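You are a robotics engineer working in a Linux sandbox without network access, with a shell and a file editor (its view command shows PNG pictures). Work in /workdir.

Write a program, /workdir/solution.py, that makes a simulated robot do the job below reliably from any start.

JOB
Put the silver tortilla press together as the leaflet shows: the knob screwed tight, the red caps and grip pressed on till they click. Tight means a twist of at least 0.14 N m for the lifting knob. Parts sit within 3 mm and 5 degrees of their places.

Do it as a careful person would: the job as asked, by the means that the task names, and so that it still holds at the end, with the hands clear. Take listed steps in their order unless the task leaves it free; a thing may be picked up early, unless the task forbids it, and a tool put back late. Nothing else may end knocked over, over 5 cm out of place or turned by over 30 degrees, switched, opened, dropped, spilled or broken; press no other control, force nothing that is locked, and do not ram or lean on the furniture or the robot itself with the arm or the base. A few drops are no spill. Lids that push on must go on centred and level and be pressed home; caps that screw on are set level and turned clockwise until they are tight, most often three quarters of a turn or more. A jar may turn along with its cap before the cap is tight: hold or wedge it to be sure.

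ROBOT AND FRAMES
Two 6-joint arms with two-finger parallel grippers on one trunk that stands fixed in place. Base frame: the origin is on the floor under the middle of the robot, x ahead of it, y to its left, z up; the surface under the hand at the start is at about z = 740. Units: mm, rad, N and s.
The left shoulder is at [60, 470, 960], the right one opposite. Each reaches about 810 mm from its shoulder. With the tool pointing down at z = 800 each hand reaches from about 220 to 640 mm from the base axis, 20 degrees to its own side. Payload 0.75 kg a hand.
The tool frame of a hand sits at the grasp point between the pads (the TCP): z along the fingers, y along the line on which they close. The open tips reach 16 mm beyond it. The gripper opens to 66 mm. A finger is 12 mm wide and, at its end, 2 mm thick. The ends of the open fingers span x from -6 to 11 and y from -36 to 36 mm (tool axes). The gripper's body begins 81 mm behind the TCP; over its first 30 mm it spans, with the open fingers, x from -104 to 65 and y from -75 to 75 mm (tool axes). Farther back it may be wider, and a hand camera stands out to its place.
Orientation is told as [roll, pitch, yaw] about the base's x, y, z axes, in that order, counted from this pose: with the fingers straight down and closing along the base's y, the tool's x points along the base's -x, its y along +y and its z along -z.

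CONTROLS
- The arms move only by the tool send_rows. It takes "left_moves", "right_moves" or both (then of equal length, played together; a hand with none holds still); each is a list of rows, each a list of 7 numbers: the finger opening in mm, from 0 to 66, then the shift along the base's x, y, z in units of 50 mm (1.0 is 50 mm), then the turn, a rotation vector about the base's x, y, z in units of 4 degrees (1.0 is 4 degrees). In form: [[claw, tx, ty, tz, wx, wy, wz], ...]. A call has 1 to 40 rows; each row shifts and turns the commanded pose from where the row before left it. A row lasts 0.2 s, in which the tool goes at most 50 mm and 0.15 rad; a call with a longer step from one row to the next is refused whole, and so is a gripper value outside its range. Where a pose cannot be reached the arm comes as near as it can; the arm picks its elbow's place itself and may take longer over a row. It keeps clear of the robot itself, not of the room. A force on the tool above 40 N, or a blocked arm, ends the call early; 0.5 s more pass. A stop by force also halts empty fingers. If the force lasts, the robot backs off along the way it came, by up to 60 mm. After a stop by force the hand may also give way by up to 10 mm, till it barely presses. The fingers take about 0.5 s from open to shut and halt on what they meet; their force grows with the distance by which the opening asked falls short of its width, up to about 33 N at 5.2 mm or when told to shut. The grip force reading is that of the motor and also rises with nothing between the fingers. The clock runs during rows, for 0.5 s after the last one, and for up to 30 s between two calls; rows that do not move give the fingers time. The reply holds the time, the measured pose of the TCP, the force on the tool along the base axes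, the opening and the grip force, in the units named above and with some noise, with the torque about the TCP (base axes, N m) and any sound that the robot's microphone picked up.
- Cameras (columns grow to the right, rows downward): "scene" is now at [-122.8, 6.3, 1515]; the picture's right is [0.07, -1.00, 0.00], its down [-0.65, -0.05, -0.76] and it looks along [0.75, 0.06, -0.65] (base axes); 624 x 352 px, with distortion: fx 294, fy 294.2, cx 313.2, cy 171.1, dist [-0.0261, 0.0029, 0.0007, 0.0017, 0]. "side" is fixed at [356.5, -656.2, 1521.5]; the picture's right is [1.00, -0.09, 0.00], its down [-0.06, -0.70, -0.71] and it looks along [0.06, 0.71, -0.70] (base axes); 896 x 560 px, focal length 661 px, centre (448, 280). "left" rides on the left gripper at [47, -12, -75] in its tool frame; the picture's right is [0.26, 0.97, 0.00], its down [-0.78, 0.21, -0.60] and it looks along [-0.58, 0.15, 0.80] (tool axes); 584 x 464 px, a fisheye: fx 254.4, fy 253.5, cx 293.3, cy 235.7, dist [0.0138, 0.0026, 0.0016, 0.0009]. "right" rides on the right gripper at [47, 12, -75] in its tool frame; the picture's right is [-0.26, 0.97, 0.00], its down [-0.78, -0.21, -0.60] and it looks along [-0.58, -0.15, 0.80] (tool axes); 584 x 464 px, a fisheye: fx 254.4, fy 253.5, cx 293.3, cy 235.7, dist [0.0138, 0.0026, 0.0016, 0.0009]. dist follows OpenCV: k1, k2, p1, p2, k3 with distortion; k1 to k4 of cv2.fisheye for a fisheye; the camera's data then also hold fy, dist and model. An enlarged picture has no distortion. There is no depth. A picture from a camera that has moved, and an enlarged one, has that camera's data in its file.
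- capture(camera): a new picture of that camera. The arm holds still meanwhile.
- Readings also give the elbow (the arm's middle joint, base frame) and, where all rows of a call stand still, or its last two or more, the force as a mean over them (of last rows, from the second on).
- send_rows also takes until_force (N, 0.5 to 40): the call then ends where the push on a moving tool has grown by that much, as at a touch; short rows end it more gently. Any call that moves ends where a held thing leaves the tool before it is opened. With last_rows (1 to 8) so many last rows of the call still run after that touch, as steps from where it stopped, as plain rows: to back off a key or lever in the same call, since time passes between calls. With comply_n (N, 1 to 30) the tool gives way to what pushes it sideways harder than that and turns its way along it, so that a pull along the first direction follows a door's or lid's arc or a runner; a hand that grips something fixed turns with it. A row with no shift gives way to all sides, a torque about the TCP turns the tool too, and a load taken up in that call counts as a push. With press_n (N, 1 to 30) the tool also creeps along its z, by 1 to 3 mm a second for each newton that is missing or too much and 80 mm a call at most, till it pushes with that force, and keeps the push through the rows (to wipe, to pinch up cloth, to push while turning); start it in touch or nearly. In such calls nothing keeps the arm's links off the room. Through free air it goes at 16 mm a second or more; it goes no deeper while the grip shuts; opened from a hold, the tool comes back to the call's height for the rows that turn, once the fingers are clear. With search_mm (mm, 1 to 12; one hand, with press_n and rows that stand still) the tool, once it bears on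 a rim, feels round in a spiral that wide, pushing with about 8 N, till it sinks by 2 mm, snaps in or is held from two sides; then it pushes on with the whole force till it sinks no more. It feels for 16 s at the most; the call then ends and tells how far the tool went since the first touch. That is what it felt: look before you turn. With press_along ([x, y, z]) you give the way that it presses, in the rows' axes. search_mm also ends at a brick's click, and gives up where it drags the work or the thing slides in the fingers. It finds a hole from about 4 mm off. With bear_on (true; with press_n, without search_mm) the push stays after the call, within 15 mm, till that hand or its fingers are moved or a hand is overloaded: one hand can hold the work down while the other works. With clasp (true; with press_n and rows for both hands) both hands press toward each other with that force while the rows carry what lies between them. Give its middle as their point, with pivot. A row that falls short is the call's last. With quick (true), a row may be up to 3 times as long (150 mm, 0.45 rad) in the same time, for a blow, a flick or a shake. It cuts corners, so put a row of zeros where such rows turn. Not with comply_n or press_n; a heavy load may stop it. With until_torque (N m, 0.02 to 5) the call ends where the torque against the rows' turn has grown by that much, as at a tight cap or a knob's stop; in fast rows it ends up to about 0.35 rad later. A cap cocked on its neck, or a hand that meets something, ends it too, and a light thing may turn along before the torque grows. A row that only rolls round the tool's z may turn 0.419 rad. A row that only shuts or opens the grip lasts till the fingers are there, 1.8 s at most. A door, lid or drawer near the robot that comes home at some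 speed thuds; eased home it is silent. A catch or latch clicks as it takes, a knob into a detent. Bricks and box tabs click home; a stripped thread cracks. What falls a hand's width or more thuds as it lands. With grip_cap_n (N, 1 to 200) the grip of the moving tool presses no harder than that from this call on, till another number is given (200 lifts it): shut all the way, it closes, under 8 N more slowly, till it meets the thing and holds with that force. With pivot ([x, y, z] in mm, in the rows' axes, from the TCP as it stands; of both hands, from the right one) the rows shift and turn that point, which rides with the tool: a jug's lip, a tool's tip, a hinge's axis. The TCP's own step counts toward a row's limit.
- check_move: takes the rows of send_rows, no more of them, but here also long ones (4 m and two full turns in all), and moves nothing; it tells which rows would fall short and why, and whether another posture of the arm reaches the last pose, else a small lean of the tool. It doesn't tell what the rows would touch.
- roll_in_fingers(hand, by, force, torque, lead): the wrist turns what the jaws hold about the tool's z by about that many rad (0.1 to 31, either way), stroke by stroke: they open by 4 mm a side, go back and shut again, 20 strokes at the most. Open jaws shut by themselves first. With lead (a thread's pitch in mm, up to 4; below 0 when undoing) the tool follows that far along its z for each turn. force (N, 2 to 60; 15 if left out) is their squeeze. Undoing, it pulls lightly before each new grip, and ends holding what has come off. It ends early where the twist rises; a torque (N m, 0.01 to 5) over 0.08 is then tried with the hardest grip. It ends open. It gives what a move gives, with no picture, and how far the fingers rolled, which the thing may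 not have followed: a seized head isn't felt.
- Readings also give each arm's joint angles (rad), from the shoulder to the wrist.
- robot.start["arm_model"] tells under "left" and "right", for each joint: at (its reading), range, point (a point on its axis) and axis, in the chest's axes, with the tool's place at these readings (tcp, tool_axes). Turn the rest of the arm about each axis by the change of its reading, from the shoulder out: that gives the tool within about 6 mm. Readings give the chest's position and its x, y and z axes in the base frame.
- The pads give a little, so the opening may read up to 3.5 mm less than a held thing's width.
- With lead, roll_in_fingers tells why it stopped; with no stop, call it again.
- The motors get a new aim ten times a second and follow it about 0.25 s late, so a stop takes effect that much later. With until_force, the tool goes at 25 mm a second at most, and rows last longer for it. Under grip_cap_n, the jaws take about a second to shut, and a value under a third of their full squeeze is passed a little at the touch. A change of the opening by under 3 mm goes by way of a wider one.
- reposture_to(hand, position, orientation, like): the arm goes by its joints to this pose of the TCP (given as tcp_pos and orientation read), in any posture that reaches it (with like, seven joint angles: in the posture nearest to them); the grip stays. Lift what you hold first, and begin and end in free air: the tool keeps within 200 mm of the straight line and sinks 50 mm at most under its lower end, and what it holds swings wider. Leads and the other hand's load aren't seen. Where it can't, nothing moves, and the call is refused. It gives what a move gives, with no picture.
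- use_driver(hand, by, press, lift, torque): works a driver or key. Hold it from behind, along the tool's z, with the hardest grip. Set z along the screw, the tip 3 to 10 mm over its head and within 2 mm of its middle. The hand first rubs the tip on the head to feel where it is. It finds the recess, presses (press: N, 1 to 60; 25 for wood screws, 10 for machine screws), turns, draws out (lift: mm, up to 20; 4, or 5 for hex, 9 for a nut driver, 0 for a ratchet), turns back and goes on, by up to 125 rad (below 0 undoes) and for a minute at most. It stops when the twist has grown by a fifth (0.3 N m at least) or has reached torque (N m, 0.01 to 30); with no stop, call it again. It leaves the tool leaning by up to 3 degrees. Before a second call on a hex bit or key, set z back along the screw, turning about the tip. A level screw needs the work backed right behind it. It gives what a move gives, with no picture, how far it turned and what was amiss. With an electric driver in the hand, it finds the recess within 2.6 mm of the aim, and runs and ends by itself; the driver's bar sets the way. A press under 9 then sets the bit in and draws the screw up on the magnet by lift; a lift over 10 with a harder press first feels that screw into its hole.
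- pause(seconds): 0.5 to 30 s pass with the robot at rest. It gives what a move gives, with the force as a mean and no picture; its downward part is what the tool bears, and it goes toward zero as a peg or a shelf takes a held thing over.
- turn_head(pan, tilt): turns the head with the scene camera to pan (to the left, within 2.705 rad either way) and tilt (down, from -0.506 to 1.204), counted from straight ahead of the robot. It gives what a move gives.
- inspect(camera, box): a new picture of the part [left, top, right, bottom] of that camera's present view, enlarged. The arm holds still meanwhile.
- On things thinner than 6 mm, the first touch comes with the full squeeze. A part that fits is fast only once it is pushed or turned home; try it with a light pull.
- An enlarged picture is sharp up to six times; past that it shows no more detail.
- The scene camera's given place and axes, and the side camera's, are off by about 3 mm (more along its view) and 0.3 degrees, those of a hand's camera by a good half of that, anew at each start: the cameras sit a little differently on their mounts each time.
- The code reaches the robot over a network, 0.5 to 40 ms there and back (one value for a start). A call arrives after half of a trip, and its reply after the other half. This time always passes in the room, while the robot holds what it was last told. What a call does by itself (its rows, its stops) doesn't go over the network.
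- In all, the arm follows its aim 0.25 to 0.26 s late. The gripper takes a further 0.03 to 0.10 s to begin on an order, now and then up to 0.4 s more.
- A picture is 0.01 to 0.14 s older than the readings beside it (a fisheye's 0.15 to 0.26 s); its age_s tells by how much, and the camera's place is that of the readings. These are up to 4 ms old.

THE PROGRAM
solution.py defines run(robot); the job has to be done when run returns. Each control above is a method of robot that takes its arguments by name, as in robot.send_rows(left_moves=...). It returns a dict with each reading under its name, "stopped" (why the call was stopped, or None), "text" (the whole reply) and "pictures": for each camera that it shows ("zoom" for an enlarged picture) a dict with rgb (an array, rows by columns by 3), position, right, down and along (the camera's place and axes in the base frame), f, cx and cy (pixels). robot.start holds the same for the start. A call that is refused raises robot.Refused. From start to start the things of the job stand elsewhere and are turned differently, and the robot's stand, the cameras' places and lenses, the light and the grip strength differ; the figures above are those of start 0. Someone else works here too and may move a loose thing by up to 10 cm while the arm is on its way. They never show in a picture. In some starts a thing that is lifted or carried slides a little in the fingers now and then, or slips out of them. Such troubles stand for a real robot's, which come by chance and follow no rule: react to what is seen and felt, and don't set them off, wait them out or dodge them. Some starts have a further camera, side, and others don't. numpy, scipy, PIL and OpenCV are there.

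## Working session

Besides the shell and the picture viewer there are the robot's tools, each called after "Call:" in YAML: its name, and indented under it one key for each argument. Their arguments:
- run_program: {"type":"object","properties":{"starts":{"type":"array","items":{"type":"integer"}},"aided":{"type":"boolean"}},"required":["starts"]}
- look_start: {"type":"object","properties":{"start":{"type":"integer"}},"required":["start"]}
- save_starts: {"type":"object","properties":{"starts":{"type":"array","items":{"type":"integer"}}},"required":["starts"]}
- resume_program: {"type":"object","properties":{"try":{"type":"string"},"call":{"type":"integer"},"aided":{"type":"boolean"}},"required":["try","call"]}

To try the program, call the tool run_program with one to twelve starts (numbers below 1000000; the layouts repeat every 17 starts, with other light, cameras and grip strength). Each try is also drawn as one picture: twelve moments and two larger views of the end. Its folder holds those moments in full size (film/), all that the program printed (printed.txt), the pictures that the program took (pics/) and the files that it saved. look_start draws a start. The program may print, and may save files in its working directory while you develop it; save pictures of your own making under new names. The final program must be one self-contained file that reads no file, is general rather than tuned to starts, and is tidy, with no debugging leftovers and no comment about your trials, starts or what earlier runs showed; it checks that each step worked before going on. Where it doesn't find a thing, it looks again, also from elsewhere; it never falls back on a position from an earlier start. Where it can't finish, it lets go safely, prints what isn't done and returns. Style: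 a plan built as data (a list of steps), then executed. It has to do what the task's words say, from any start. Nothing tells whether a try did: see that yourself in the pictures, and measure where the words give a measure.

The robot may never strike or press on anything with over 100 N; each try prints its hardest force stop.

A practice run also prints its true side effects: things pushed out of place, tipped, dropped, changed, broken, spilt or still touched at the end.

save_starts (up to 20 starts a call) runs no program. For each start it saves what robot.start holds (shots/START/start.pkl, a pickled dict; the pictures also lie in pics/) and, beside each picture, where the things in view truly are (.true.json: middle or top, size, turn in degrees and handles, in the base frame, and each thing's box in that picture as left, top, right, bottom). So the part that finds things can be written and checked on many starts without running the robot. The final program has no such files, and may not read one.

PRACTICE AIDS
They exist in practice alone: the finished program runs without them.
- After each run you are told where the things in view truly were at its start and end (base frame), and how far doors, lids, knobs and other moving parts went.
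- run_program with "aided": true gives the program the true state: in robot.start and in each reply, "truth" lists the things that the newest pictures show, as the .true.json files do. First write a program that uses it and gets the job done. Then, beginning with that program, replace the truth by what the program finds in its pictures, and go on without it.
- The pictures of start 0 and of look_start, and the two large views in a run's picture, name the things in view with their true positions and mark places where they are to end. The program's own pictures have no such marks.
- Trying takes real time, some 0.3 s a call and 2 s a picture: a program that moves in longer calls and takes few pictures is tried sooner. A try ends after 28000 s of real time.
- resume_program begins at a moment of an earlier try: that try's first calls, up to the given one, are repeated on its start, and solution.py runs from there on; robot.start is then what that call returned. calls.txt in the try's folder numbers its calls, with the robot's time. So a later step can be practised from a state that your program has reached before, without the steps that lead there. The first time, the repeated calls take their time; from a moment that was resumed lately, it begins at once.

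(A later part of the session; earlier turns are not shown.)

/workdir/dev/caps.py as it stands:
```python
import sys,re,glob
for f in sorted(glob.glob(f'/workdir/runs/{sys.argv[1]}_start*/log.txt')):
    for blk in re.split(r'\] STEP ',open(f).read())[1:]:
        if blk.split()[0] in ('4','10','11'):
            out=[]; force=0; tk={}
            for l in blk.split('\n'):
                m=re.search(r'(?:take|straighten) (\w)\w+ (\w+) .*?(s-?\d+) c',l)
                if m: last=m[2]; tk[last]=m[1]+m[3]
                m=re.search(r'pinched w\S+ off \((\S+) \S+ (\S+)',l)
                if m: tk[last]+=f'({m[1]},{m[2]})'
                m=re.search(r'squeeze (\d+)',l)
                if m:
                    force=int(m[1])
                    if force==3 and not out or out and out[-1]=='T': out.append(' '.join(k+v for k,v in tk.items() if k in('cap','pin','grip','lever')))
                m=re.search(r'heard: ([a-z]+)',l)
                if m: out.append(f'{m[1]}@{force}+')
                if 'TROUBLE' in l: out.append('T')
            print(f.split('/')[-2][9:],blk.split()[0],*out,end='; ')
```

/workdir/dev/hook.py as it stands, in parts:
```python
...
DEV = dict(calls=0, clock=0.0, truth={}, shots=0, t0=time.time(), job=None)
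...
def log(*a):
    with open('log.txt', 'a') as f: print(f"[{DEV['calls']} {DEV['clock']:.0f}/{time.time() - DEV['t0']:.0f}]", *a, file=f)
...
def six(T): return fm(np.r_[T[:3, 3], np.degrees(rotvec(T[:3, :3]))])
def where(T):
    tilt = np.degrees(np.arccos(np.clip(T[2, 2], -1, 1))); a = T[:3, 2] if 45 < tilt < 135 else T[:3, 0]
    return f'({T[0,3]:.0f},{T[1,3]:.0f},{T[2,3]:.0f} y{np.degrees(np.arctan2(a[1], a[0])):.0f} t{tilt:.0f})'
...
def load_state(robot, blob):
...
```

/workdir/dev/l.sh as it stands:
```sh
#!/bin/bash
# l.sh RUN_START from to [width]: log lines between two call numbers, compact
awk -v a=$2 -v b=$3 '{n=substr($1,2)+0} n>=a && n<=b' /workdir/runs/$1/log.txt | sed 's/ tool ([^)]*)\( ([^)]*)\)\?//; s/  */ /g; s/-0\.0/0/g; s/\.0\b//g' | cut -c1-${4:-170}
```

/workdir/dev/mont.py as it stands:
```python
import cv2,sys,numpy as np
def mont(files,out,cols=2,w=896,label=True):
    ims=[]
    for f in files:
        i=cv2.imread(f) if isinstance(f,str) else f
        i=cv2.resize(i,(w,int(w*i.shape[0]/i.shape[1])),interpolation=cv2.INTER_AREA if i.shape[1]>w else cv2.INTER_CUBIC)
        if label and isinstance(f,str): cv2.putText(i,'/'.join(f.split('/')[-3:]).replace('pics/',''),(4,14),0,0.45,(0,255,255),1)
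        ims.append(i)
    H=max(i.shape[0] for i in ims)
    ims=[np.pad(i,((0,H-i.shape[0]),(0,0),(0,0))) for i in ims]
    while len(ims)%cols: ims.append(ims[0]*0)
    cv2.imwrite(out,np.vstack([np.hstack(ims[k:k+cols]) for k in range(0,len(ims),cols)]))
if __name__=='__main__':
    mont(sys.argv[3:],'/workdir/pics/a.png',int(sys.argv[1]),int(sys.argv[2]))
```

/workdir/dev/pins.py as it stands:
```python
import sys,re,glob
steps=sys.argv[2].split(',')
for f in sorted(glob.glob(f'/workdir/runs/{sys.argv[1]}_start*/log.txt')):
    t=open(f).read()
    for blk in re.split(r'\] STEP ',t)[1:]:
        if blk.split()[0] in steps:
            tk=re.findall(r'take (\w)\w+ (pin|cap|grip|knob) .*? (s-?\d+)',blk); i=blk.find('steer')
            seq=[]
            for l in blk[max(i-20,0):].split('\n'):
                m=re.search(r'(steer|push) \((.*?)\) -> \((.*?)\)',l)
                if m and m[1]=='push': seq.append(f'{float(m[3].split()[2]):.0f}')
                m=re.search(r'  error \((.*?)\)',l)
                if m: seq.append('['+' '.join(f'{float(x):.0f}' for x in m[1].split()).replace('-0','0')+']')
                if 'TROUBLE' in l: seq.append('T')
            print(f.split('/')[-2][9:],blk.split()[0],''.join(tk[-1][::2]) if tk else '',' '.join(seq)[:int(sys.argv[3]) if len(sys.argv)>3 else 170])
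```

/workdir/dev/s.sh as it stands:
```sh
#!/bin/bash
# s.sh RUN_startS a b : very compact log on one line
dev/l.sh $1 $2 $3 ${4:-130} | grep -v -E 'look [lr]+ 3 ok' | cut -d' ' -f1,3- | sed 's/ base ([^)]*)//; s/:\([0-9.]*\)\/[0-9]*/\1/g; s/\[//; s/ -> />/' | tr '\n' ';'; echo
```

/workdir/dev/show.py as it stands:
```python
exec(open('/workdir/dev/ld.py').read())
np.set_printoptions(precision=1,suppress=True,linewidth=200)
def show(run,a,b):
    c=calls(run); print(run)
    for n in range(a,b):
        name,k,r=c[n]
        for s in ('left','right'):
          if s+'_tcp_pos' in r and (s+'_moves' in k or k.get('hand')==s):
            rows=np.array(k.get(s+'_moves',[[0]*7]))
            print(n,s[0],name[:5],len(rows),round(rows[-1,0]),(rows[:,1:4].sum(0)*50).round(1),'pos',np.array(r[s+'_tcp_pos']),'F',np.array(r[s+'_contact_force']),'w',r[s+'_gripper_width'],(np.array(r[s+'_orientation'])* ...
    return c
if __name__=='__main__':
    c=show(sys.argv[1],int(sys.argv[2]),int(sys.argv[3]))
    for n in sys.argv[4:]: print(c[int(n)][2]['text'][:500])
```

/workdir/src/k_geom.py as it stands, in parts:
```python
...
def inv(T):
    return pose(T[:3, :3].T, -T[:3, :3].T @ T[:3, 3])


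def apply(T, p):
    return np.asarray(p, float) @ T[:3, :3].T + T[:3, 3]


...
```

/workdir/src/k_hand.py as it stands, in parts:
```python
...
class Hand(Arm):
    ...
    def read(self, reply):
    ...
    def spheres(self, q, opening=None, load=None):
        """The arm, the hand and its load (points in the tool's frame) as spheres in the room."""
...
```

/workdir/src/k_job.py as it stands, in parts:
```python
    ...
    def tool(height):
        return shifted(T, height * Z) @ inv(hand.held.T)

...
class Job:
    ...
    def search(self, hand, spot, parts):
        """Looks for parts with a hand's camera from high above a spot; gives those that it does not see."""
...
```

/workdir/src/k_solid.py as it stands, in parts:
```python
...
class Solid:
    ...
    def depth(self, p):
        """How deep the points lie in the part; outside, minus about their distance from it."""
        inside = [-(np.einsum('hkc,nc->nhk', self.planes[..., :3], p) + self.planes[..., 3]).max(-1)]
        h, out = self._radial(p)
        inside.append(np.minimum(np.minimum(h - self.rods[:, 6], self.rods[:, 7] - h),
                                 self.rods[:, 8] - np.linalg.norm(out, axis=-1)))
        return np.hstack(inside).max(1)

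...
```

```bash
cd /workdir; for x in "34 805 870" "45 770 850" "49 968 1040"; do set -- $x; echo == $1; dev/s.sh 044_start$1 $2 $3 110 | cut -c1-2600; done
```

```text
== 34
805 squeeze 12>(2.2 -1.2 -3.1) False;806 squeeze 15>(2.3 -1.4 -3.1) False;807 squeeze 18>(2.6 -1.6 -3.2) False;808 squeeze 21>(2.7 -1.7 -3.2) False;809 ! send_rows stopped: stopped in row 3 (right hand): the force on the tool passed its limit at ;809 squeeze 24>(2.7 -1.7 -2.9) False;810 squeeze 3>(2.7 -1.6 -2.9) False;813 error (-0.1 0.2 -1.3) mid (0.7 -0.3 -1.3);814 squeeze 1>(0.6 1.9 -1.6) False;825 look rl 15 ok base0.61 upper0.57 lower0.49 lever0.59 pin0.80 pin0.70;825 left; misfits upper(1 0.2) lower(0.7 0.6) lever(1.2 0.6) pin(1.3 0.5) pin(1 0.5) knob(0.4 0.1);825 TROUBLE the cap has not clicked home @ press_on;831 survey base(366,-37,746 y-92 t6) grip(430,387,752 y-17 t0) drift (-7.2 -0.5 0);831 take right cap (247,-58,813 y-92 t90) s40 c0.8;834 look r 32 ok base0.59 upper0.41 lower0.55 lever0.61 pin0.00 pin0.72 kn;839 pinched w20.9 off (0.2 1 -0.2 0.1 -0.3 0.3);839 take left pin (239,-70,812 y88 t90) s-75 c0.3;843 look l 32 ok base0.62 upper0.67 lower0.59 lever0.78 pin0.81 pin0.78;852 pinched w20.4 off (-0.3 0.5 -0.5 0.1 0.2 -0.2);855 look rl 32 ok base0.61 upper0.64 lower0.61 lever0.58 pin0.79 pin0.60;855 error (-0.7 0.7 -2.6) mid (-0.6 0.8 -2.6);856 squeeze 3>(-0.6 0.6 -2.7) False;857 ! send_rows stopped: None heard: snap ;857 squeeze 6>(-0.6 0.6 -2.8) True;858 squeeze 3>(-0.3 0.6 -3) True;861 error (-0.4 0.2 -3) mid (-0.2 0.2 -3);862 squeeze 1>(0.1 0.1 -4.1) True;
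== 45
770 ! send_rows stopped: None heard: snap ;770 squeeze 21>(0.4 0.7 -0.9) True;771 ! send_rows stopped: None heard: pop ;771 squeeze 3>(0.5 0.6 -0.7) False;772 squeeze 3>(0.5 0.5 -0.6) False;773 squeeze 6>(0.6 0.4 -0.6) False;774 squeeze 9>(0.5 0.4 -0.7) False;775 squeeze 12>(0.5 0.5 -0.6) False;776 squeeze 15>(0.6 0.3 -0.6) False;777 squeeze 18>(0.6 0.4 -0.7) False;778 squeeze 21>(0.6 0.4 -0.7) False;779 squeeze 24>(0.6 0.4 -0.7) False;780 squeeze 27>(0.6 0.4 -0.8) False;781 squeeze 30>(0.7 0.4 -0.8) False;782 squeeze 3>(1 0.4 -0.6) False;785 error (0.9 0.2 -0.3) mid (0.6 0.4 -0.3);786 ! send_rows stopped: None heard: pop ;786 squeeze 1>(1.8 -0.4 -1.6) False;795 look lr 15 ok base0.58 upper0.63 lower0.73 lever0.65 pin0.66 pin0.81;795 left; misfits upper(0.9 0.1) lower(0.9 0.1) lever(0.9 0.5) pin(1.8 1) pin(0.3 0.3) knob(0.2 0.;795 TROUBLE the cap has not clicked home @ press_on;801 survey base(382,93,746 y89 t6) grip(293,-101,752 y-0 t90) drift (2.2 -1 0);801 take left cap (483,115,838 y89 t89) s40 c0.8;805 look l 32 ok base0.64 upper0.55 lower0.71 lever0.71 pin0.82 pin0.63;812 pinched w20.5 off (-0.5 -0.3 0.7 0.1 -0.1 -0.4);812 take right pin (483,125,837 y-91 t91) s60 c0.4;816 look r 32 ok base0.59 upper0.60 lower0.72 lever0.67 pin0.53 pin0.83;827 pinched w20.5 off (-0.4 0.1 -0.7 0.7 -0.5 0);830 look lr 32 ok base0.60 upper0.52 lower0.72 lever0.68 pin0.63 pin0.69;830 error (-0.6 1 0.8) mid (-0.6 1 0.8);831 squeeze 3>(-0.6 1 0.6) False;832 ! send_rows stopped: None heard: snap ;832 squeeze 6>(-0.5 1.1 0.4) True;833 squeeze 3>(0 1 0.4) True;836 error (-0.4 0.9 -1.5) mid (-0.3 0.9 -1.5);837 squeeze 1>(-0.1 -0.5 -3.3) True;846 look lr 15 ok base0.60 upper0.58 lower0.72 lever0.68 pin0.70 pin0.76;846 left; misfits upper(1.3 0.1) lower(1.1 0.4) lever(1.1 0.6) pin(0.7 0.7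) pin(2 1.5) knob(0.2 0.;846 STEP 11 press the grip on the lever;847 take right grip (293,-101,752 y-0 t90) s115 c0.5;
== 49
968 squeeze 21>(1.3 1.2 -2.8) False;969 squeeze 24>(1.2 1.2 -2.9) False;970 ! send_rows stopped: stopped in row 3 (right hand): the force on the tool passed its limit at ;970 squeeze 27>(0.8 1.4 -2.2) False;971 squeeze 3>(1.9 1.4 -0.8) False;972 squeeze 3>(2.2 1.2 -0.9) False;973 squeeze 6>(2.2 0.9 -0.9) False;974 squeeze 9>(2.3 0.9 -0.6) False;975 squeeze 12>(2.7 0.5 -0.8) False;976 ! send_rows stopped: None heard: snap ;976 squeeze 15>(3 0 -0.9) True;977 ! send_rows stopped: None heard: pop ;977 squeeze 3>(3.2 0.2 1.6) False;980 error (1.1 0.9 0) mid (1.8 0.4 0);981 squeeze 1>(5.6 -1 -1.2) False;992 look rl 15 ok base0.66 upper0.54 lower0.55 lever0.60 pin0.80 pin0.67;992 left; misfits upper(0.9 0.1) lower(1.2 0.5) lever(1.5 0.7) pin(1.2 0.2) pin(0.9 0.4) knob(0.4 ;992 TROUBLE the cap has not clicked home @ press_on;998 survey base(363,-66,746 y-95 t7) grip(364,308,740 y-30 t1) drift (-6.7 -5.1 0);998 take right cap (242,-82,812 y-95 t90) s-40 c1.3;1001 look r 32 ok base0.60 upper0.62 lower0.63 lever0.62 pin0.00 pin0.45 kn;1006 pinched w20.7 off (-0.8 0.3 0.7 0.2 0 -0.1);1006 take left pin (237,-88,814 y88 t91) s-75 c0.3;1011 look l 32 ok base0.63 upper0.61 lower0.66 lever0.68 pin0.80 pin0.76;1018 pinched w20.7 off (-0.6 0.3 0.1 -0.3 -0.5 -0.4);1021 look rl 32 ok base0.63 upper0.65 lower0.67 lever0.72 pin0.79 pin0.69;1021 error (0.3 2.3 -2.1) mid (0 2 -2.1);1022 squeeze 3>(0.1 2.4 -1.9) False;1023 ! send_rows stopped: None heard: snap ;1023 squeeze 6>(1 1.2 -2.6) True;1024 squeeze 3>(1 0.8 -2.7) True;1027 error (1.3 0 -2.8) mid (0.5 0.1 -2.8);1028 squeeze 1>(2.4 0.4 -3.1) True;1037 look rl 15 ok base0.62 upper0.58 lower0.67 lever0.62 pin0.81 pin:0.67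;1037 left; misfits upper(0.9 0.2) lower(1.2 0.1) lever(0.6 0.5) pin(1.3 0.2) pin(0.7 0.5) knob(0.7;1037 STEP 11 press the grip on the lever;1038 take left grip (363,310,740 y-30 t1) s-48 c0.3;
```

```bash
cd /workdir && python dev/caps.py 044 2>&1 | cut -c1-170 | head -40; for x in "34 100 135" "36 28 60" "36 805 822" "50 1015 1030" "49 525 545"; do set -- $x; echo == $1; dev/s.sh 044_start$1 $2 $3 150 | cut -c1-1500; done
```

```text
34 4 caprs-40(5.9,2.1) pinls-75(-0.5,0.5) snap@3+; 34 10 caprs40(-0.9,0.5) pinls-75(-0.1,-0.1) T caprs40(0.2,-0.2) pinls-75(-0.3,-0.5) snap@3+; 34 11 T gripls90(0.0,-0.2)
== 34
100 look r 32 ok cap0.83 (-3 -0.9 5.3) ;100 take right upper plate (571,-104,751 y-90 t0) s30 c2.1;104 look r 32 ok upper0.72 (0 6.4 -4.9) ;111 pinched w11.8 off (-0.7 0.1 -0.2 0 -0.2 0.1);111 draw to (467,-139,751 y-90 t0);112 drawn (465,-140,751 y-91 t0);117 put (317,-318,740 y-120 t0);117 TROUBLE the right hand finds no free way @ bring_near park hop put go travel;117 put (305,-325,740 y30 t0);127 look r 32 ok upper0.52 (6.1 -0.6 6.9) ;
== 36
28 survey base(570,161,753 y-90 t1) upper(616,-44,752 y-94 t1) lower(630,466,753 y100 t1) lever(499,526,771 y180 t0) pin(504,-192,752 y-7 t0) ;28 take left grip (625,298,752 y8 t0) s-48 c0.4;32 look l 32 ok grip0.83 (4.5 -2.3 4.4) ;38 pinched w22.9 off (1.1 -0.3 0.3 0.1 0.1 0);41 look l 15 ok grip0.70 (9.2 1.1 12) slip(-0.3 1.3 9.5 -0.2 24.5 -0.8);41 put (512,288,764 y60 t90);41 TROUBLE the left hand cannot reach so far @ bring_near park hop put go travel;41 put (453,258,752 y45 t0);51 look l 32 ok grip0.71 (-5.6 -2.1 -2.5) ;
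== 36
805 look r 32 ok cap0.87 (-5.7 -0.8 6.2) ;805 take right cap (350,-211,750 y91 t89) s-48 c2.5;808 look r 32 ok cap0.88 (11.8 -2.3 -1) ;816 ! send_rows stopped: stopped in row 3 (right hand): the force on the tool passed its limit at 41 N (the readings are from after the st;816 TROUBLE the right hand fell short (stopped in row 3 (right hand): the force on the tool passed its limit at 41 N (the readings are fro;
== 50
1016 pinched w20.4 off (-0.1 -0.6 -0.8 0.4 0.2 0.1);1019 look rl 32 ok base0.60 upper0.65 lower0.58 lever0.70 pin0.73 pin0.68 knob0.59 cap0.00 cap0.79 (;1019 error (12.6 -28.2 22.5) mid (11.7 -27.4 22.4);1022 ! send_rows stopped: None heard: None OOR;1023 steer (0 0 17.5)>(1.9 -2.8 18.2);1026 error (3.2 -0.8 16.5) mid (3.4 -0.7 16.5);1027 ! send_rows stopped: None heard: None OOR;1028 TROUBLE the right hand fell short (out of reach) @ press_on insert steer slide carry_out;
== 49
526 steer (4.6 0 53.3)>(5.9 -0.6 52.8);527 push (3 0.4 43.8)>(-4.8 2.2 50.7);530 error (0.6 0.9 50.9) mid (-1.4 0.8 50.9);535 steer (-4.6 0 53.9)>(-5.3 -0.3 55.6);536 push (-3.9 0.2 46.6)>(0.9 -0.9 46.9);537 push (-6.6 0.6 37.9)>(1.3 -3.6 30.6);538 push (-4.4 2.5 21.6)>(0.2 0.4 20.2);539 push (-2.5 -0.3 11.2)>(1.2 1.7 14);539 TROUBLE the left hand cannot follow a straight way @ slip_in insert thrust push slide;541 put (438,278,756 y-90 t83);
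```

```bash
cd /workdir && cat dev/caps.py; python dev/show.py 044_start36 809 817; python dev/show.py 044_start50 1020 1023;  python dev/show.py 044_start50 1027 1028; cat /tmp/f1.txt /tmp/f2.txt | grep -E '^==|!!!' | cut -c1-60
```

```text
import sys,re,glob
for f in sorted(glob.glob(f'/workdir/runs/{sys.argv[1]}_start*/log.txt')):
    for blk in re.split(r'\] STEP ',open(f).read())[1:]:
        if blk.split()[0] in ('4','10','11'):
            out=[]; force=0; tk={}
            for l in blk.split('\n'):
                m=re.search(r'(?:take|straighten) (\w)\w+ (\w+) .*?(s-?\d+) c',l)
                if m: last=m[2]; tk[last]=m[1]+m[3]
                m=re.search(r'pinched w\S+ off \((\S+) \S+ (\S+)',l)
                if m: tk[last]+=f'({m[1]},{m[2]})'
                m=re.search(r'squeeze (\d+)',l)
                if m:
                    force=int(m[1])
                    if force==3 and not out or out and out[-1]=='T': out.append(' '.join(k+v for k,v in tk.items() if k in('cap','pin','grip','lever')))
                m=re.search(r'heard: ([a-z]+)',l)
                if m: out.append(f'{m[1]}@{force}+')
                if 'TROUBLE' in l: out.append('T')
            print(f.split('/')[-2][9:],blk.split()[0],*out,end='; ')
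044_start36
809 r send_ 5 44 [ -1.3 -11.6 -47.8] pos [ 349.3 -167.5  778.9] F [-3.8 -1.7 20.7] w 43.9 [  0. -40. -87.] 
810 r send_ 2 44 [-2.2 -3.1 -8.2] pos [ 349.9 -167.1  777.5] F [-2.4 -1.1 26.8] w 43.9 [  1. -39. -87.] 
811 r send_ 2 44 [-3.1 -3.7 -6.5] pos [ 349.7 -167.2  777.2] F [-2.6 -2.9 29.2] w 43.9 [  1. -39. -87.] 
812 r send_ 2 44 [-2.7 -3.3 -6.8] pos [ 349.1 -168.4  776. ] F [-4.6 -5.  32. ] w 43.9 [  0. -39. -88.] 
813 r send_ 2 44 [-3.9 -0.9 -6. ] pos [ 349.  -170.6  774.5] F [ -4.6 -10.1  34.5] w 43.9 [ -0. -39. -88.] 
816 r send_ 4 44 [ -0.7 -16.8 -20.4] pos [ 349.1 -167.6  778.1] F [-1.9 -2.7  0.6] w 43.9 [  1. -38. -88.] stopped in row 3 (right hand): the force
044_start50
1020 r send_ 6 0 [-23.5  10.   -0.8] pos [195.1 -98.  816.8] F [-0.4 -1.6 -3.8] w 20.7 [ 54. -32.  52.] 
1021 r send_ 2 0 [-1.7  1.2 -0.7] pos [195.  -97.7 817. ] F [-0.6 -1.2 -3.2] w 20.7 [ 54. -32.  52.] 
1022 r send_ 2 0 [-2.7  0.4 -1.4] pos [195.2 -97.5 817.2] F [ 0.1 -1.9 -2.4] w 20.7 [ 54. -32.  52.] 
044_start50
1027 r send_ 2 0 [-8.2  4.3 -1.7] pos [195.6 -97.  817.6] F [-0.2 -0.5 -3.6] w 20.7 [ 54. -32.  52.] 
== 0: cpu 53 sim 785 looks 170  | R cap(358,-180,-12) s0 c0.
== 1: cpu 46 sim 760 looks 165  | L grip(363,168,3) s48 c0.9
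== 2: cpu 68 sim 870 looks 188  | L grip(629,300,-15) s48 c0
== 3: cpu 41 sim 703 looks 145  | R cap(416,-180,13) s-40 c0
== 9: cpu 51 sim 759 looks 163  | R grip(356,129,-4) s48 c0.
== 10: cpu 44 sim 766 looks 163  | L knob(470,22,8) s20 c0.3
== 11: cpu 60 sim 715 looks 153  | R grip(363,57,4) s48 c0.9
== 12: cpu 54 sim 781 looks 167  | R knob(411,-167,-3) s0 c0
```

```bash
cd /workdir && cat > dev/t21.py <<'E'
exec(open('/workdir/dev/ld.py').read())
run='044_start36'
job=load_state(None,open(f'/workdir/runs/{run}/tr_816.pk','rb').read()); DEV['job']=job
h=job.hands[1]; s=h.spheres(h.q)
for t in job.room.fixed+job.room.parts:
    if t.parent is not h.tool:
        p=apply(inv(t.world),s[:,:3]); g=-t.solid.depth(p)-s[:,3]; i=g.argmin()
        if g[i]<30: print(t.name,where(t.world),round(g[i],1),s[i],apply(inv(h.now),s[i,:3]))
print(six(h.tool.T))
E
python dev/t21.py; ls runs/044_start36/ov | awk -F. '$1>800 && $1<830' | tr '\n' ' '; cd runs/044_start36; python ../../dev/mont.py 2 700 ov/0808.jpg ov/0815.jpg
```

```text
table (0,0,0 y0 t0) 25.7 [ 327.4 -176.2  767.2    1.5] [  5.2 -23.   15.8]
board (572,158,0 y-1 t0) 23.5 [ 377.5 -160.6  779.1    3.6] [ 8.9 27.8 -1.7]
base (354,22,746 y-81 t6) 24.6 [359.7 -84.6 811.6  15. ] [ 46.8  13.1 -75.8]
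upper plate (351,22,778 y-82 t6) 12.3 [359.7 -84.6 811.6  15. ] [ 46.8  13.1 -75.8]
lower plate (351,20,772 y-82 t6) -3.2 [359.7 -84.6 811.6  15. ] [ 46.8  13.1 -75.8]
cap (349,-206,749 y92 t89) 14.7 [ 327.4 -176.2  767.2    1.5] [  5.2 -23.   15.8]
(-4.5 0.8 -2.8 -0.1 -1.3 0.8)
0805.jpg 0808.jpg 0815.jpg 0827.jpg 
```

View /workdir/pics/a.png

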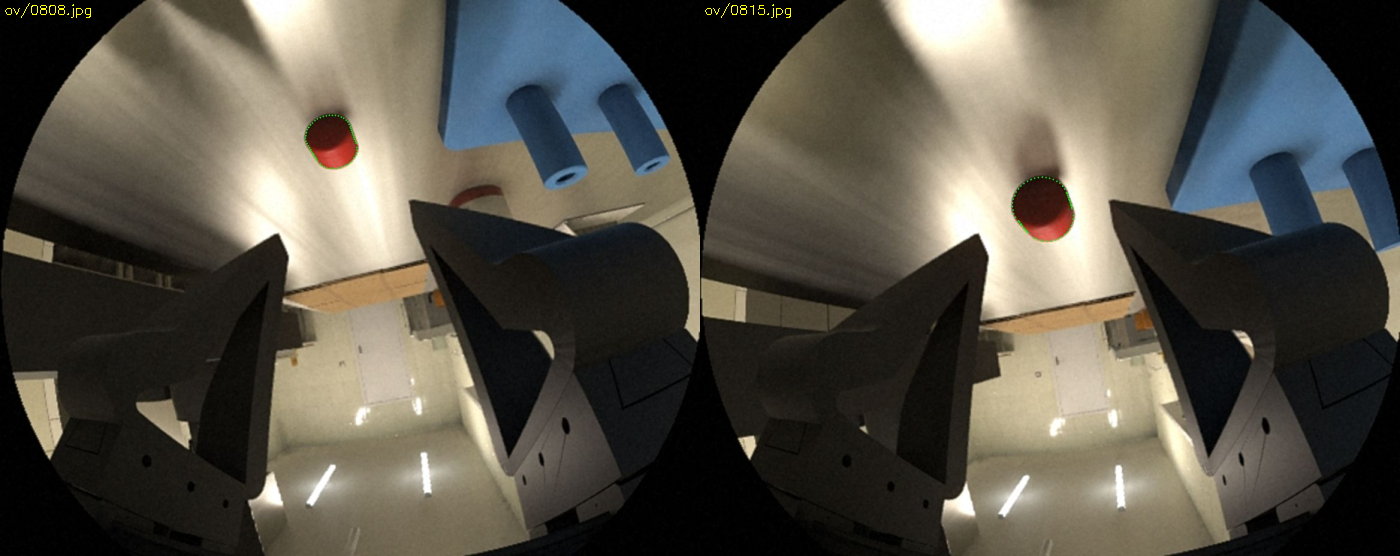

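```bash
cd /workdir && python dev/caps.py 044 | tr ';' '\n' | cut -c1-150; python dev/pins.py 044 3,9 | cut -c1-330
```

```text
34 4 caprs-40(5.9,2.1) pinls-75(-0.5,0.5) snap@3+
 34 10 caprs40(-0.9,0.5) pinls-75(-0.1,-0.1) T caprs40(0.2,-0.2) pinls-75(-0.3,-0.5) snap@3+
 34 11 T gripls90(0.0,-0.2) leverrs0 snap@6+
 35 4 T caprs40(-0.9,-0.3) pinls-75(-0.7,-0.4) snap@3+
 36 4 snap@0+
 36 10 T caprs48(-1.5,-0.2) pinls-75(0.0,0.3) snap@3+
 36 11 gripls90(0.7,0.1) leverrs0 snap@6+
 37 4 T capls48(-0.8,-0.6) pinrs75(0.1,-0.2) snap@9+
 37 10 capls-48(-1.8,-1.2) pinrs75(-0.1,-0.1) snap@3+
 37 11 gripls90(0.4,0.3) leverrs15 snap@9+
 41 4 caprs-40(1.6,0.2) pinls75(-0.1,0.6) snap@6+
 41 10 caprs40(1.0,1.6) pinls-75(-0.3,0.2) snap@3+
 41 11 gripls75(-0.3,0.6) leverrs30 snap@3+
 45 4 snap@0+
 45 10 T capls20(-1.5,-0.2) pinrs60(0.8,0.3) snap@18+ pop@21+ pop@3+ T capls40(-0.5,0.7) pinrs60(-0.4,-0.7) snap@3+
 45 11 griprs115(-2.2,-0.3) leverls30 snap@6+
 47 4 caprs-40(1.0,0.7) pinls75(0.1,-0.3) snap@3+
 47 10 caprs40(-0.7,-1.1) pinls-75(0.8,0.6) snap@3+
 47 11 gripls90(-0.6,0.7) leverrs30 snap@6+
 48 4 caprs-40(-1.0,-5.3) pinls-75(1.0,-0.0) snap@6+
 49 4 caprs40(-1.8,-0.9) pinls-75(-0.8,0.6) snap@9+ pop@12+ snap@15+ pop@18+ snap@3+
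 49 10 caprs48(-1.1,-1.1) pinls-75(-0.3,0.1) snap@12+ pop@15+ T caprs-40(-0.8,0.7) pinls-75(-0.6,0.1) snap@3+
 49 11 gripls90(-0.0,-0.1) leverrs0 snap@12+
 50 4 caprs40(-0.6,-0.2) pinls-75(1.5,0.1) snap@6+
 50 10 T caprs-40(1.3,-0.9) pinls-75(0.4,0.0) snap@3+
 50 11 gripls90(1.2,-0.8) leverrs0 snap@9+
 
34 3 ls-75 [-1 0 66] 56 49 41 34 26 19 12 4 -0 [-1 0 -1]
34 9 ls-75 [8 8 69] 58 49 42 34 27 19 11 3 -2 [2 2 -1]
35 3 ls-75 [1 0 64] 54 45 36 28 20 11 2 -1 [-1 1 -1]
36 3 ls-75 [-1 -1 66] 57 51 43 36 29 22 15 9 2 1 [-1 0 0]
36 9 ls-75 [0 -2 67] 55 45 35 25 16 6 -0 -1 [-2 -1 -1]
37 3 rs-75 [0 0 66] 55 49 41 33 26 20 12 5 0 0 [0 0 -2]
37 9 rs-60 [-7 2 67] 56 49 42 34 29 23 17 12 7 4 [-1 1 2]
41 3 ls-60 [7 4 66] 57 50 43 39 32 25 18 12 6 0 -1 [1 1 0]
41 9 ls-48 [1 -2 66] 54 46 38 30 22 16 9 3 1 [-2 1 0]
43 3 rs-90 T T T T T
45 3 rs-60 [8 -3 65] 56 50 43 35 29 22 15 8 1 -1 [-1 0 0]
45 9 rs-60 [1 -1 66] 56 47 38 29 22 13 5 -0 -0 [4 3 -1]
47 3 ls-60 [-3 1 66] 58 52 45 36 28 20 13 6 -0 -0 [-2 0 0]
47 9 ls-48 [0 -1 66] 55 47 37 29 21 14 5 0 -0 [-1 0 0]
48 3 ls-75 [-1 0 66] 55 46 36 25 15 4 -1 [5 -1 -1]
49 3 ls-75 [0 0 67] 58 52 48 [0 -1 49] 50 [0 0 50] 49 [1 0 50] 50 [1 0 50] 50 46 [0 1 50] 50 50 [0 1 50] 51 [1 1 51] 47 31 20 14 T [-8 -8 76] [0 0 66] 58 57 [0 1 58] 52 44 37 29 21 
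49 9 ls-75 [1 -1 64] 54 44 36 27 18 10 3 -1 [0 2 -1]
50 3 ls-75 [1 0 65] 57 50 43 37 31 26 20 14 6 1 0 [0 0 -1]
50 9 ls-75 [-1 -2 66] 58 49 42 34 27 19 13 6 1 1 [1 1 -1]
```

```bash
cd /workdir && for x in "34 870 886" "37 446 462" "37 358 370" "45 688 705" "35 490 505" "35 350 356" "50 196 205" "34 28 37"; do set -- $x; echo == $1; dev/l.sh 044_start$1 $2 $3 150 | cut -c1-170; done; cd runs; python ../dev/mont.py 3 620 044_start34/ov/0884.jpg 044_start37/ov/0459.jpg 044_start37/ov/0367.jpg 044_start35/ov/0354.jpg 044_start50/ov/0203.jpg 044_start34/ov/0036.jpg
```

```text
== 34
[871 1208/2570] look rl 15 ok base:0.60/419 upper:0.61/265 lower:0.55/112 lever:0.65/154 pin:0.80/50 pin:0.68/103 knob:0.64/107 cap:0.00/3 cap:0.77/70
[871 1208/2570] left; misfits upper(0.8 0.2) lower(0.8 0.2) lever(1.1 0.6) pin(1.1 0.3) pin(1 0.6) knob(0.4 0.1) cap(0 0) cap(2.1 0)
[871 1208/2570] STEP 11 press the grip on the lever
[872 1216/2580] take left grip (428,386,752 y-17 t0) s-60 c0.5
[875 1224/2588] look l 32 ok grip:0.68/98 (-9.9 3.4 9.7) 
[878 1227/2592] look l 3 ok grip:0.46/95 (-1.4 0.7 -1.3) 
[878 1227/2592] look l 15 FAIL grip:0.48/96 (0 0 0) 
[881 1231/2596] pinched w22.7 off (0.3 1 0.2 0.1 -0.2 -0.2)
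[884 1234/2600] look l 3 FAIL grip:0.43/70 (0 0 0) slip(0 0 0 0 0 0)
[884 1234/2601] look l 15 FAIL grip:0.43/70 (0 0 0) slip(0 0 0 0 0 0)
[884 1234/2601] look l 32 FAIL grip:0.43/70 (0 0 0) slip(0 0 0 0 0 0)
[884 1234/2601] TROUBLE the grip is not where it should be @ press_on bring fetch hop pick look
[884 1234/2601] put (430,356,764 y60 t90)
== 37
[446 613/1551] take left cap (299,146,740 y6 t0) s48 c1.1
[449 619/1559] look l 32 ok cap:0.84/63 (1.8 1.9 11.9) 
[453 623/1565] look l 3 ok cap:0.80/62 (-1.7 0.6 -1) 
[456 627/1569] pinched w20.8 off (-0.1 -1.4 1.1 0.1 -0.5 -0.5)
[459 630/1574] look l 3 FAIL cap:0.39/50 (0 0 0) slip(0 0 0 0 0 0)
[459 630/1574] look l 15 FAIL cap:0.39/49 (0 0 0) slip(0 0 0 0 0 0)
[459 630/1574] look l 32 FAIL cap:0.39/49 (0 0 0) slip(0 0 0 0 0 0)
[459 630/1574] TROUBLE the cap is not where it should be @ press_on bring fetch pick look
[459 630/1574] put (287,147,740 y-150 t0)
[462 632/1580] look l 3 FAIL cap:0.39/49 (0 0 0) slip(0 0 0 0 0 0)
[462 632/1580] look l 15 FAIL cap:0.39/49 (0 0 0) slip(0 0 0 0 0 0)
[462 632/1580] look l 32 FAIL cap:0.39/49 (0 0 0) slip(0 0 0 0 0 0)
== 37
[358 494/1333] pinched w20.8 off (0 1.3 0.6 -0.4 0.3 -0.3)
[361 498/1341] look r 3 ok pin:0.64/96 (0.1 1.2 2.4) slip(-1.3 0.1 1.1 -0.8 2.7 -1.4)
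[367 509/1365] look rl 32 FAIL base:0.54/330 upper:0.52/335 lower:0.56/130 pin:0.25/198 (0 0 0) (0 0 0) slip(-1.3 0.1 1.1 -0.8 2.7 -1.4)
[367 509/1365] TROUBLE the pin is not where it should be @ slip_in bring come_in call_other look look
[368 517/1375] put (355,-257,744 y-60 t83)
== 45
[694 991/2085] look r 3 ok base:0.61/183 upper:0.51/59 lower:0.59/27 lever:0.51/41 pin:0.53/69 pin:0.00/0 knob:0.64/56 cap:0.00/0 (0.3 0.5 0.4) 
[700 997/2091] pinched w20.5 off (-1.1 -0.7 -0.2 0 0.5 0.1)
[703 998/2099] look lr 32 ok base:0.64/396 upper:0.65/199 lower:0.63/102 lever:0.62/98 pin:0.53/51 pin:0.59/18 knob:0.51/40 cap:0.76/75 cap:0.79/56 (-
[703 998/2099] error (-1.2 -0.6 40.4) mid (-1.1 -0.8 40.4) base (379,92,746 y89 t6)
[703 998/2099] TROUBLE the cap has slid too far in the fingers @ press_on bring come_in
== 35
[490 690/1672] look lr 15 ok base:0.62/542 upper:0.62/458 lower:0.60/192 pin:0.55/125 (0.6 0.2 0.7) 
[490 690/1672] left; misfits upper(0.6 0.2) lower(1 0.5) pin(1.2 0.9)
[490 690/1672] STEP 4 press a cap on the hinge pin
[491 695/1677] take right cap (540,-269,740 y5 t0) s-40 c2.2
[495 705/1687] look r 32 ok cap:0.82/58 (-13.2 -0.3 3.2) 
[498 708/1691] look r 3 ok cap:0.86/58 (0.1 4.1 1.2) 
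[502 712/1696] ! send_rows stopped: stopped in row 2 (right hand): the force on the tool passed its limit at 41 N (the readings are from after the sto
[503 712/1697] TROUBLE the right fingers shut to 0 mm, not 22 @ press_on bring fetch pick take pinch
== 35
[350 514/1304] look lr 15 ok base:0.55/608 lower:0.68/252 (0.2 0 -1.4) 
[350 514/1304] left; misfits lower(0.8 0.2)
[350 514/1304] STEP 2 lay the upper plate between the low ears
[351 519/1309] take right upper plate (306,-340,738 y31 t1) s15 c0.4
[354 527/1320] look r 32 FAIL upper:0.08/292 (0 0 0) 
[354 527/1320] TROUBLE the upper plate is not where it should be @ lay_plate bring fetch pick take approach look
== 50
[199 281/832] look r 32 ok upper:0.65/256 (-4.6 4.1 3.2) 
[199 281/835] take right pin (561,-188,752 y-5 t0) s-60 c0.5
[203 292/848] look r 32 FAIL pin:0.15/79 (0 0 0) 
[203 292/848] TROUBLE the pin is not where it should be @ bring_near park hop pick take approach look
== 34
[28 8/383] survey base(565,138,752 y-74 t0) upper(574,-103,752 y-90 t0) lower(677,468,752 y65 t0) lever(506,472,768 y179 t1) pin(513,-238,752 y-2 t0) 
[28 8/448] take right cap (363,-174,740 y9 t0) s0 c0.3
[32 84/463] look r 32 ok cap:0.86/57 (2 0.3 7.7) 
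[36 88/470] look r 3 FAIL cap:0.00/60 (0 0 0) 
[36 88/470] look r 15 FAIL cap:0.00/60 (0 0 0) 
[36 88/471] look r 32 FAIL cap:0.00/60 (0 0 0) 
[36 88/471] TROUBLE the cap is not where it should be @ bring_near park hop pick take approach look
```

View /workdir/pics/a.png

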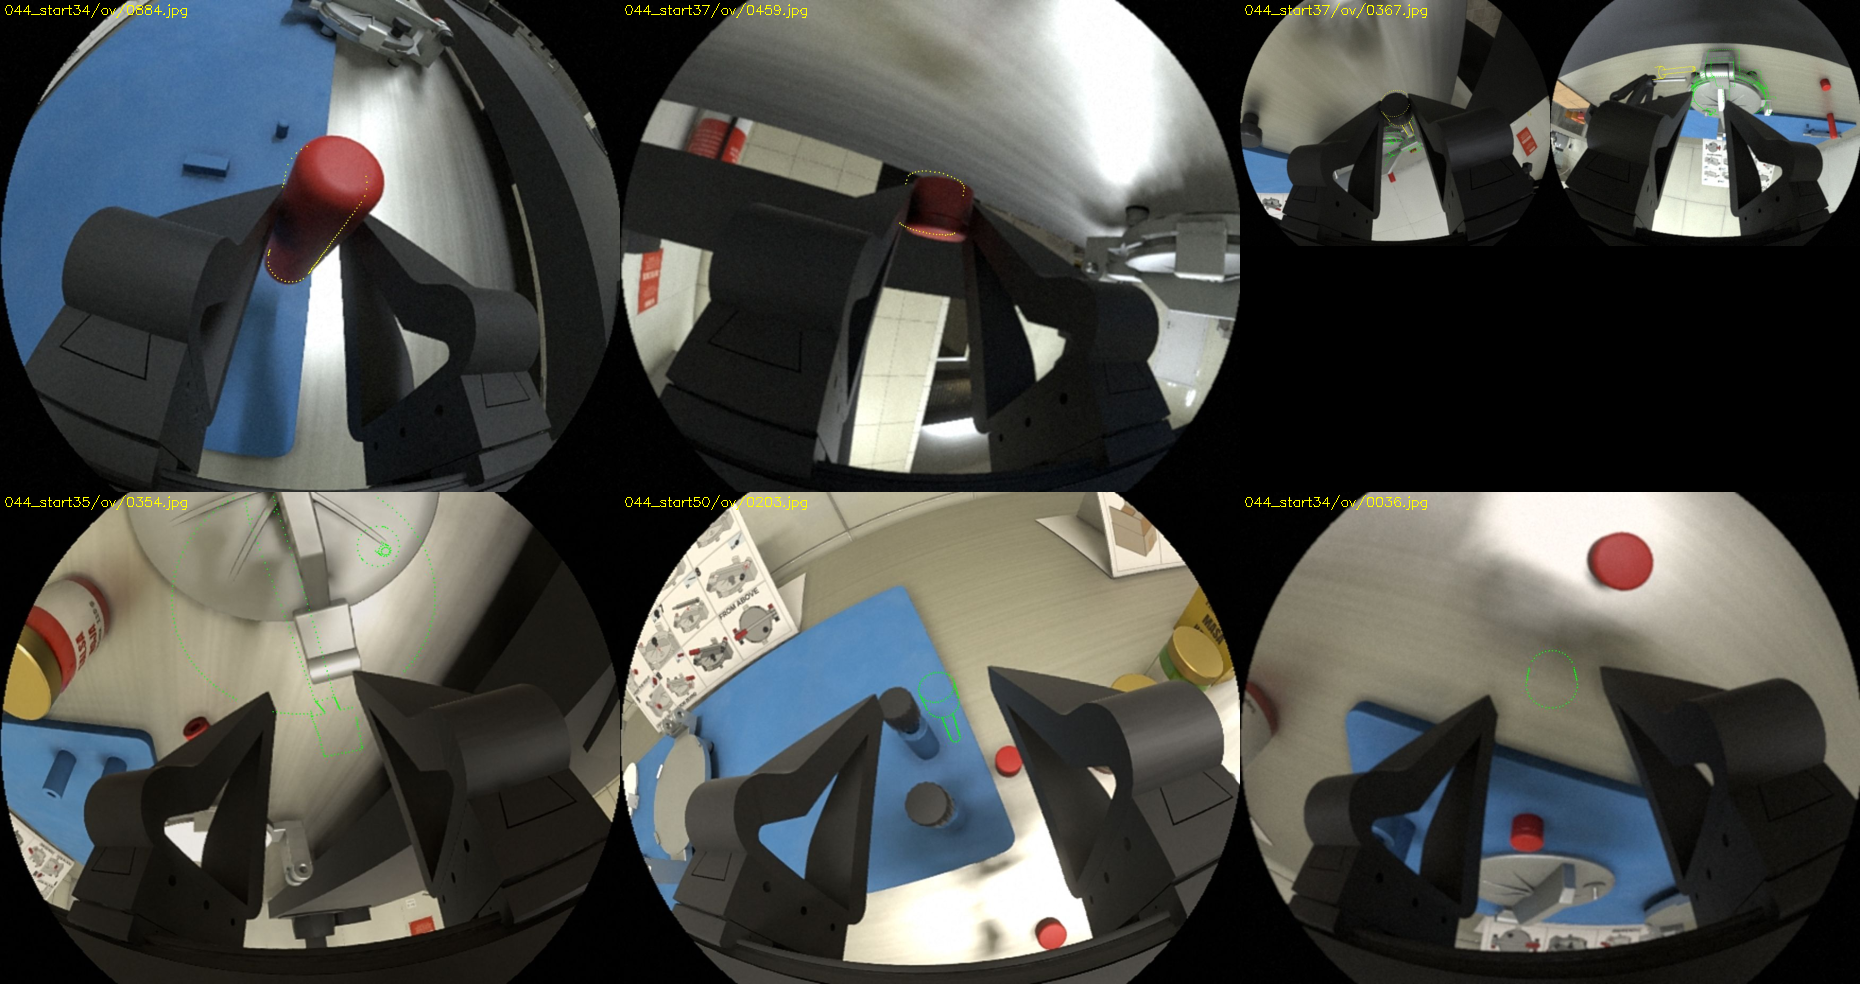

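```bash
cd /workdir && cat > dev/t22.py <<'E'
import re,glob,numpy as np,sys
for f in sorted(glob.glob(f'/workdir/runs/{sys.argv[1]}_start*/log.txt')):
    d={'l':[],'r':[]}
    for l in open(f):
        m=re.search(r'look (\w) \d+ ok (\w+):(\S+)/\d+ \([^)]*\) tool.*slip\(([^)]*)\)',l)
        if m: d[m[1]].append([float(x) for x in m[4].split()]+[float(m[3])])
    print(f.split('/')[-2],*[f"{k} n{len(v)} med {np.median(v,0).round(1)[:3]} sd {np.std(v,0).round(1)[:3]} rz {np.median(v,0)[5]:.1f} sc {np.median(v,0)[6]:.2f}" for k,v in d.items() if v])
E
python dev/t22.py 044; cat dev/lk.py; python dev/lk.py 37/367_32 2>&1 | tail
```

```text
044_start34 l n8 med [-0.6 -0.1  0.2] sd [0.8 0.4 1.4] rz 0.0 sc 0.81 r n18 med [ 0.1 -2.  -1.4] sd [1.1 0.5 1.1] rz 0.0 sc 0.68
044_start35 l n13 med [-0.5 -0.6 -1.6] sd [0.6 0.7 1.4] rz -0.3 sc 0.71 r n16 med [ 0.1  1.1 -0.2] sd [1.1 0.8 0.7] rz 0.1 sc 0.70
044_start36 l n15 med [-0.3  0.9 -0.1] sd [0.7 0.5 3.2] rz -0.2 sc 0.72 r n15 med [-0.3 -1.3 -1.1] sd [1.3 0.5 0.9] rz -0.5 sc 0.69
044_start37 l n8 med [ 0.4  2.  -1. ] sd [0.9 0.5 0.8] rz 0.9 sc 0.69 r n15 med [-1.4 -0.3 -1.1] sd [1.2 0.4 1.3] rz 0.0 sc 0.71
044_start41 l n13 med [ 0.1  0.3 -1. ] sd [1.2 0.4 1.4] rz 0.0 sc 0.71 r n2 med [-2.  -1.2 -2. ] sd [0.4 0.2 0.2] rz -0.2 sc 0.79
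044_start42
044_start43 l n8 med [ 0.6 -0.4 -0. ] sd [1.  0.5 1.3] rz 0.0 sc 0.76 r n14 med [ 0.9 -0.8 -0.4] sd [1.1 0.3 2.6] rz 0.0 sc 0.71
044_start45 l n12 med [-0.4  0.4 -0. ] sd [2.  0.6 4.3] rz 0.1 sc 0.76 r n9 med [ 0.2 -0.1 -0.2] sd [0.9 0.2 1.1] rz -0.3 sc 0.82
044_start47 l n13 med [ 0.2  0.9 -1. ] sd [1.3 0.5 2.2] rz 0.0 sc 0.73 r n2 med [-0.4 -0.2 -1.6] sd [1.  0.2 0.1] rz 0.1 sc 0.80
044_start48 l n6 med [-0.6  1.2 -0.6] sd [1.  0.8 1.2] rz 1.0 sc 0.66 r n15 med [ 0.1 -1.3 -1.1] sd [1.5 0.4 1.3] rz 0.0 sc 0.65
044_start49 l n18 med [-0.1  0.3 -0.3] sd [1.4 0.4 0.8] rz 0.0 sc 0.73 r n13 med [ 0.2 -0.3 -0.8] sd [1.5 0.4 0.8] rz -0.1 sc 0.83
044_start50 l n14 med [-0.7  1.2 -0.4] sd [0.4 0.5 1.2] rz -0.1 sc 0.79 r n15 med [-2.   0.7  0. ] sd [1.6 0.6 0.8] rz 0.0 sc 0.71
"""lk.py RUN NAME...: replays saved looks, prints seeks, draws the result"""
exec(open('/workdir/dev/ld.py').read())
ims=[]
_seek=seek; _fit=fit; last={}
def seek(view,camera,body,*a):
    m=_seek(view,camera,body,*a)
    if m is not None: print(f'  {body.name[:5]} {m.body.score:.2f}/{m.count:.0f}',fm(apply(inv(body.world)@m.body.world,body.solid.centre)-body.solid.centre,0),end=';')
    return m
_track=track
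def track(shots,bodies,blockers,*a):
    ms=_track(shots,bodies,blockers,*a)
    print('\n ',[f'{m.body.name[:5]}{m.hits/m.count:.2f}/{m.count:.0f}' for m in ms if m.count>8],[fm(f.moved()*(1,1,1,57,57,57)) for f in [h.tool for h in hands]+parts[0].loose()[-1:]])
    last['im']=[draw_on(v,bodies,bodies+blockers,c,1.5)[:600,100:780] for v,c in shots]
    return ms
for a in sys.argv[1:]:
    run,nm=a.split('/'); run='043_start'+run if run.isdigit() else run
    job,shots,hands,parts,span=look_state(run,'lk_'+nm); print(a,_align(shots,hands,parts,span,0.6)); ims+=last.pop('im',[])
while len(ims)%2: ims.append(ims[0]*0)
cv2.imwrite('/workdir/pics/a.png',np.vstack([np.hstack(ims[k:k+2]) for k in range(0,len(ims),2)]))
Traceback (most recent call last):
  File "/workdir/dev/lk.py", line 17, in <module>
    job,shots,hands,parts,span=look_state(run,'lk_'+nm); print(a,_align(shots,hands,parts,span,0.6)); ims+=last.pop('im',[])
                               ~~~~~~~~~~^^^^^^^^^^^^^^
  File "<string>", line 23, in look_state
FileNotFoundError: [Errno 2] No such file or directory: '/workdir/runs/043_start37/lk_367_32.pk'
```

```bash
cd /workdir && sed -i "s/'043_start'+run if/os.environ.get('RUN','044')+'_start'+run if/" dev/lk.py && python dev/lk.py 37/367_32 34/878_15 34/884_32 2>&1 | tail -12
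```

```text
  pin 0.62/50 (-6 -1 4);  base 0.53/49 (4 20 1);  upper 0.59/70 (20 14 -5);  lower 0.44/28 (-14 15 8);  base 0.52/288 (-9 0 4);  upper 0.57/244 (-8 0 6);  lower 0.69/116 (-9 -1 12);  pin 0.14/146 (-30 11 -22);
  ['base0.40/60', 'upper0.45/87', 'lower0.58/27', 'pin0.40/70', 'base0.58/270', 'upper0.55/248', 'lower0.57/103', 'pin0.18/128'] ['(-0.8 -4.9 -1.3 2.4 -0.2 3.1)', '(2.6 0.1 0.4 -1.7 1.8 -0.7)', '(-1.4 -0.4 -2.5 -0.1 11.4 -0.2)']
37/367_32 0.4675201099020823
  grip 0.54/94 (-0 1 5);
  ['grip0.50/96'] ['(0.8 0.0 -0.5 0.0 -0.1 0.0)', '(0.0 0.1 -0.6 -0.9 0.1 -0.0)']
34/878_15 0.6418154337997964
  grip 0.57/70 (4 0 8);
  ['grip0.45/70'] ['(0.0 0.0 0.0 0.0 0.0 0.0)', '(-1.3 0.5 -3.2 1.0 3.6 1.7)']
34/884_32 0.577623755158032
```

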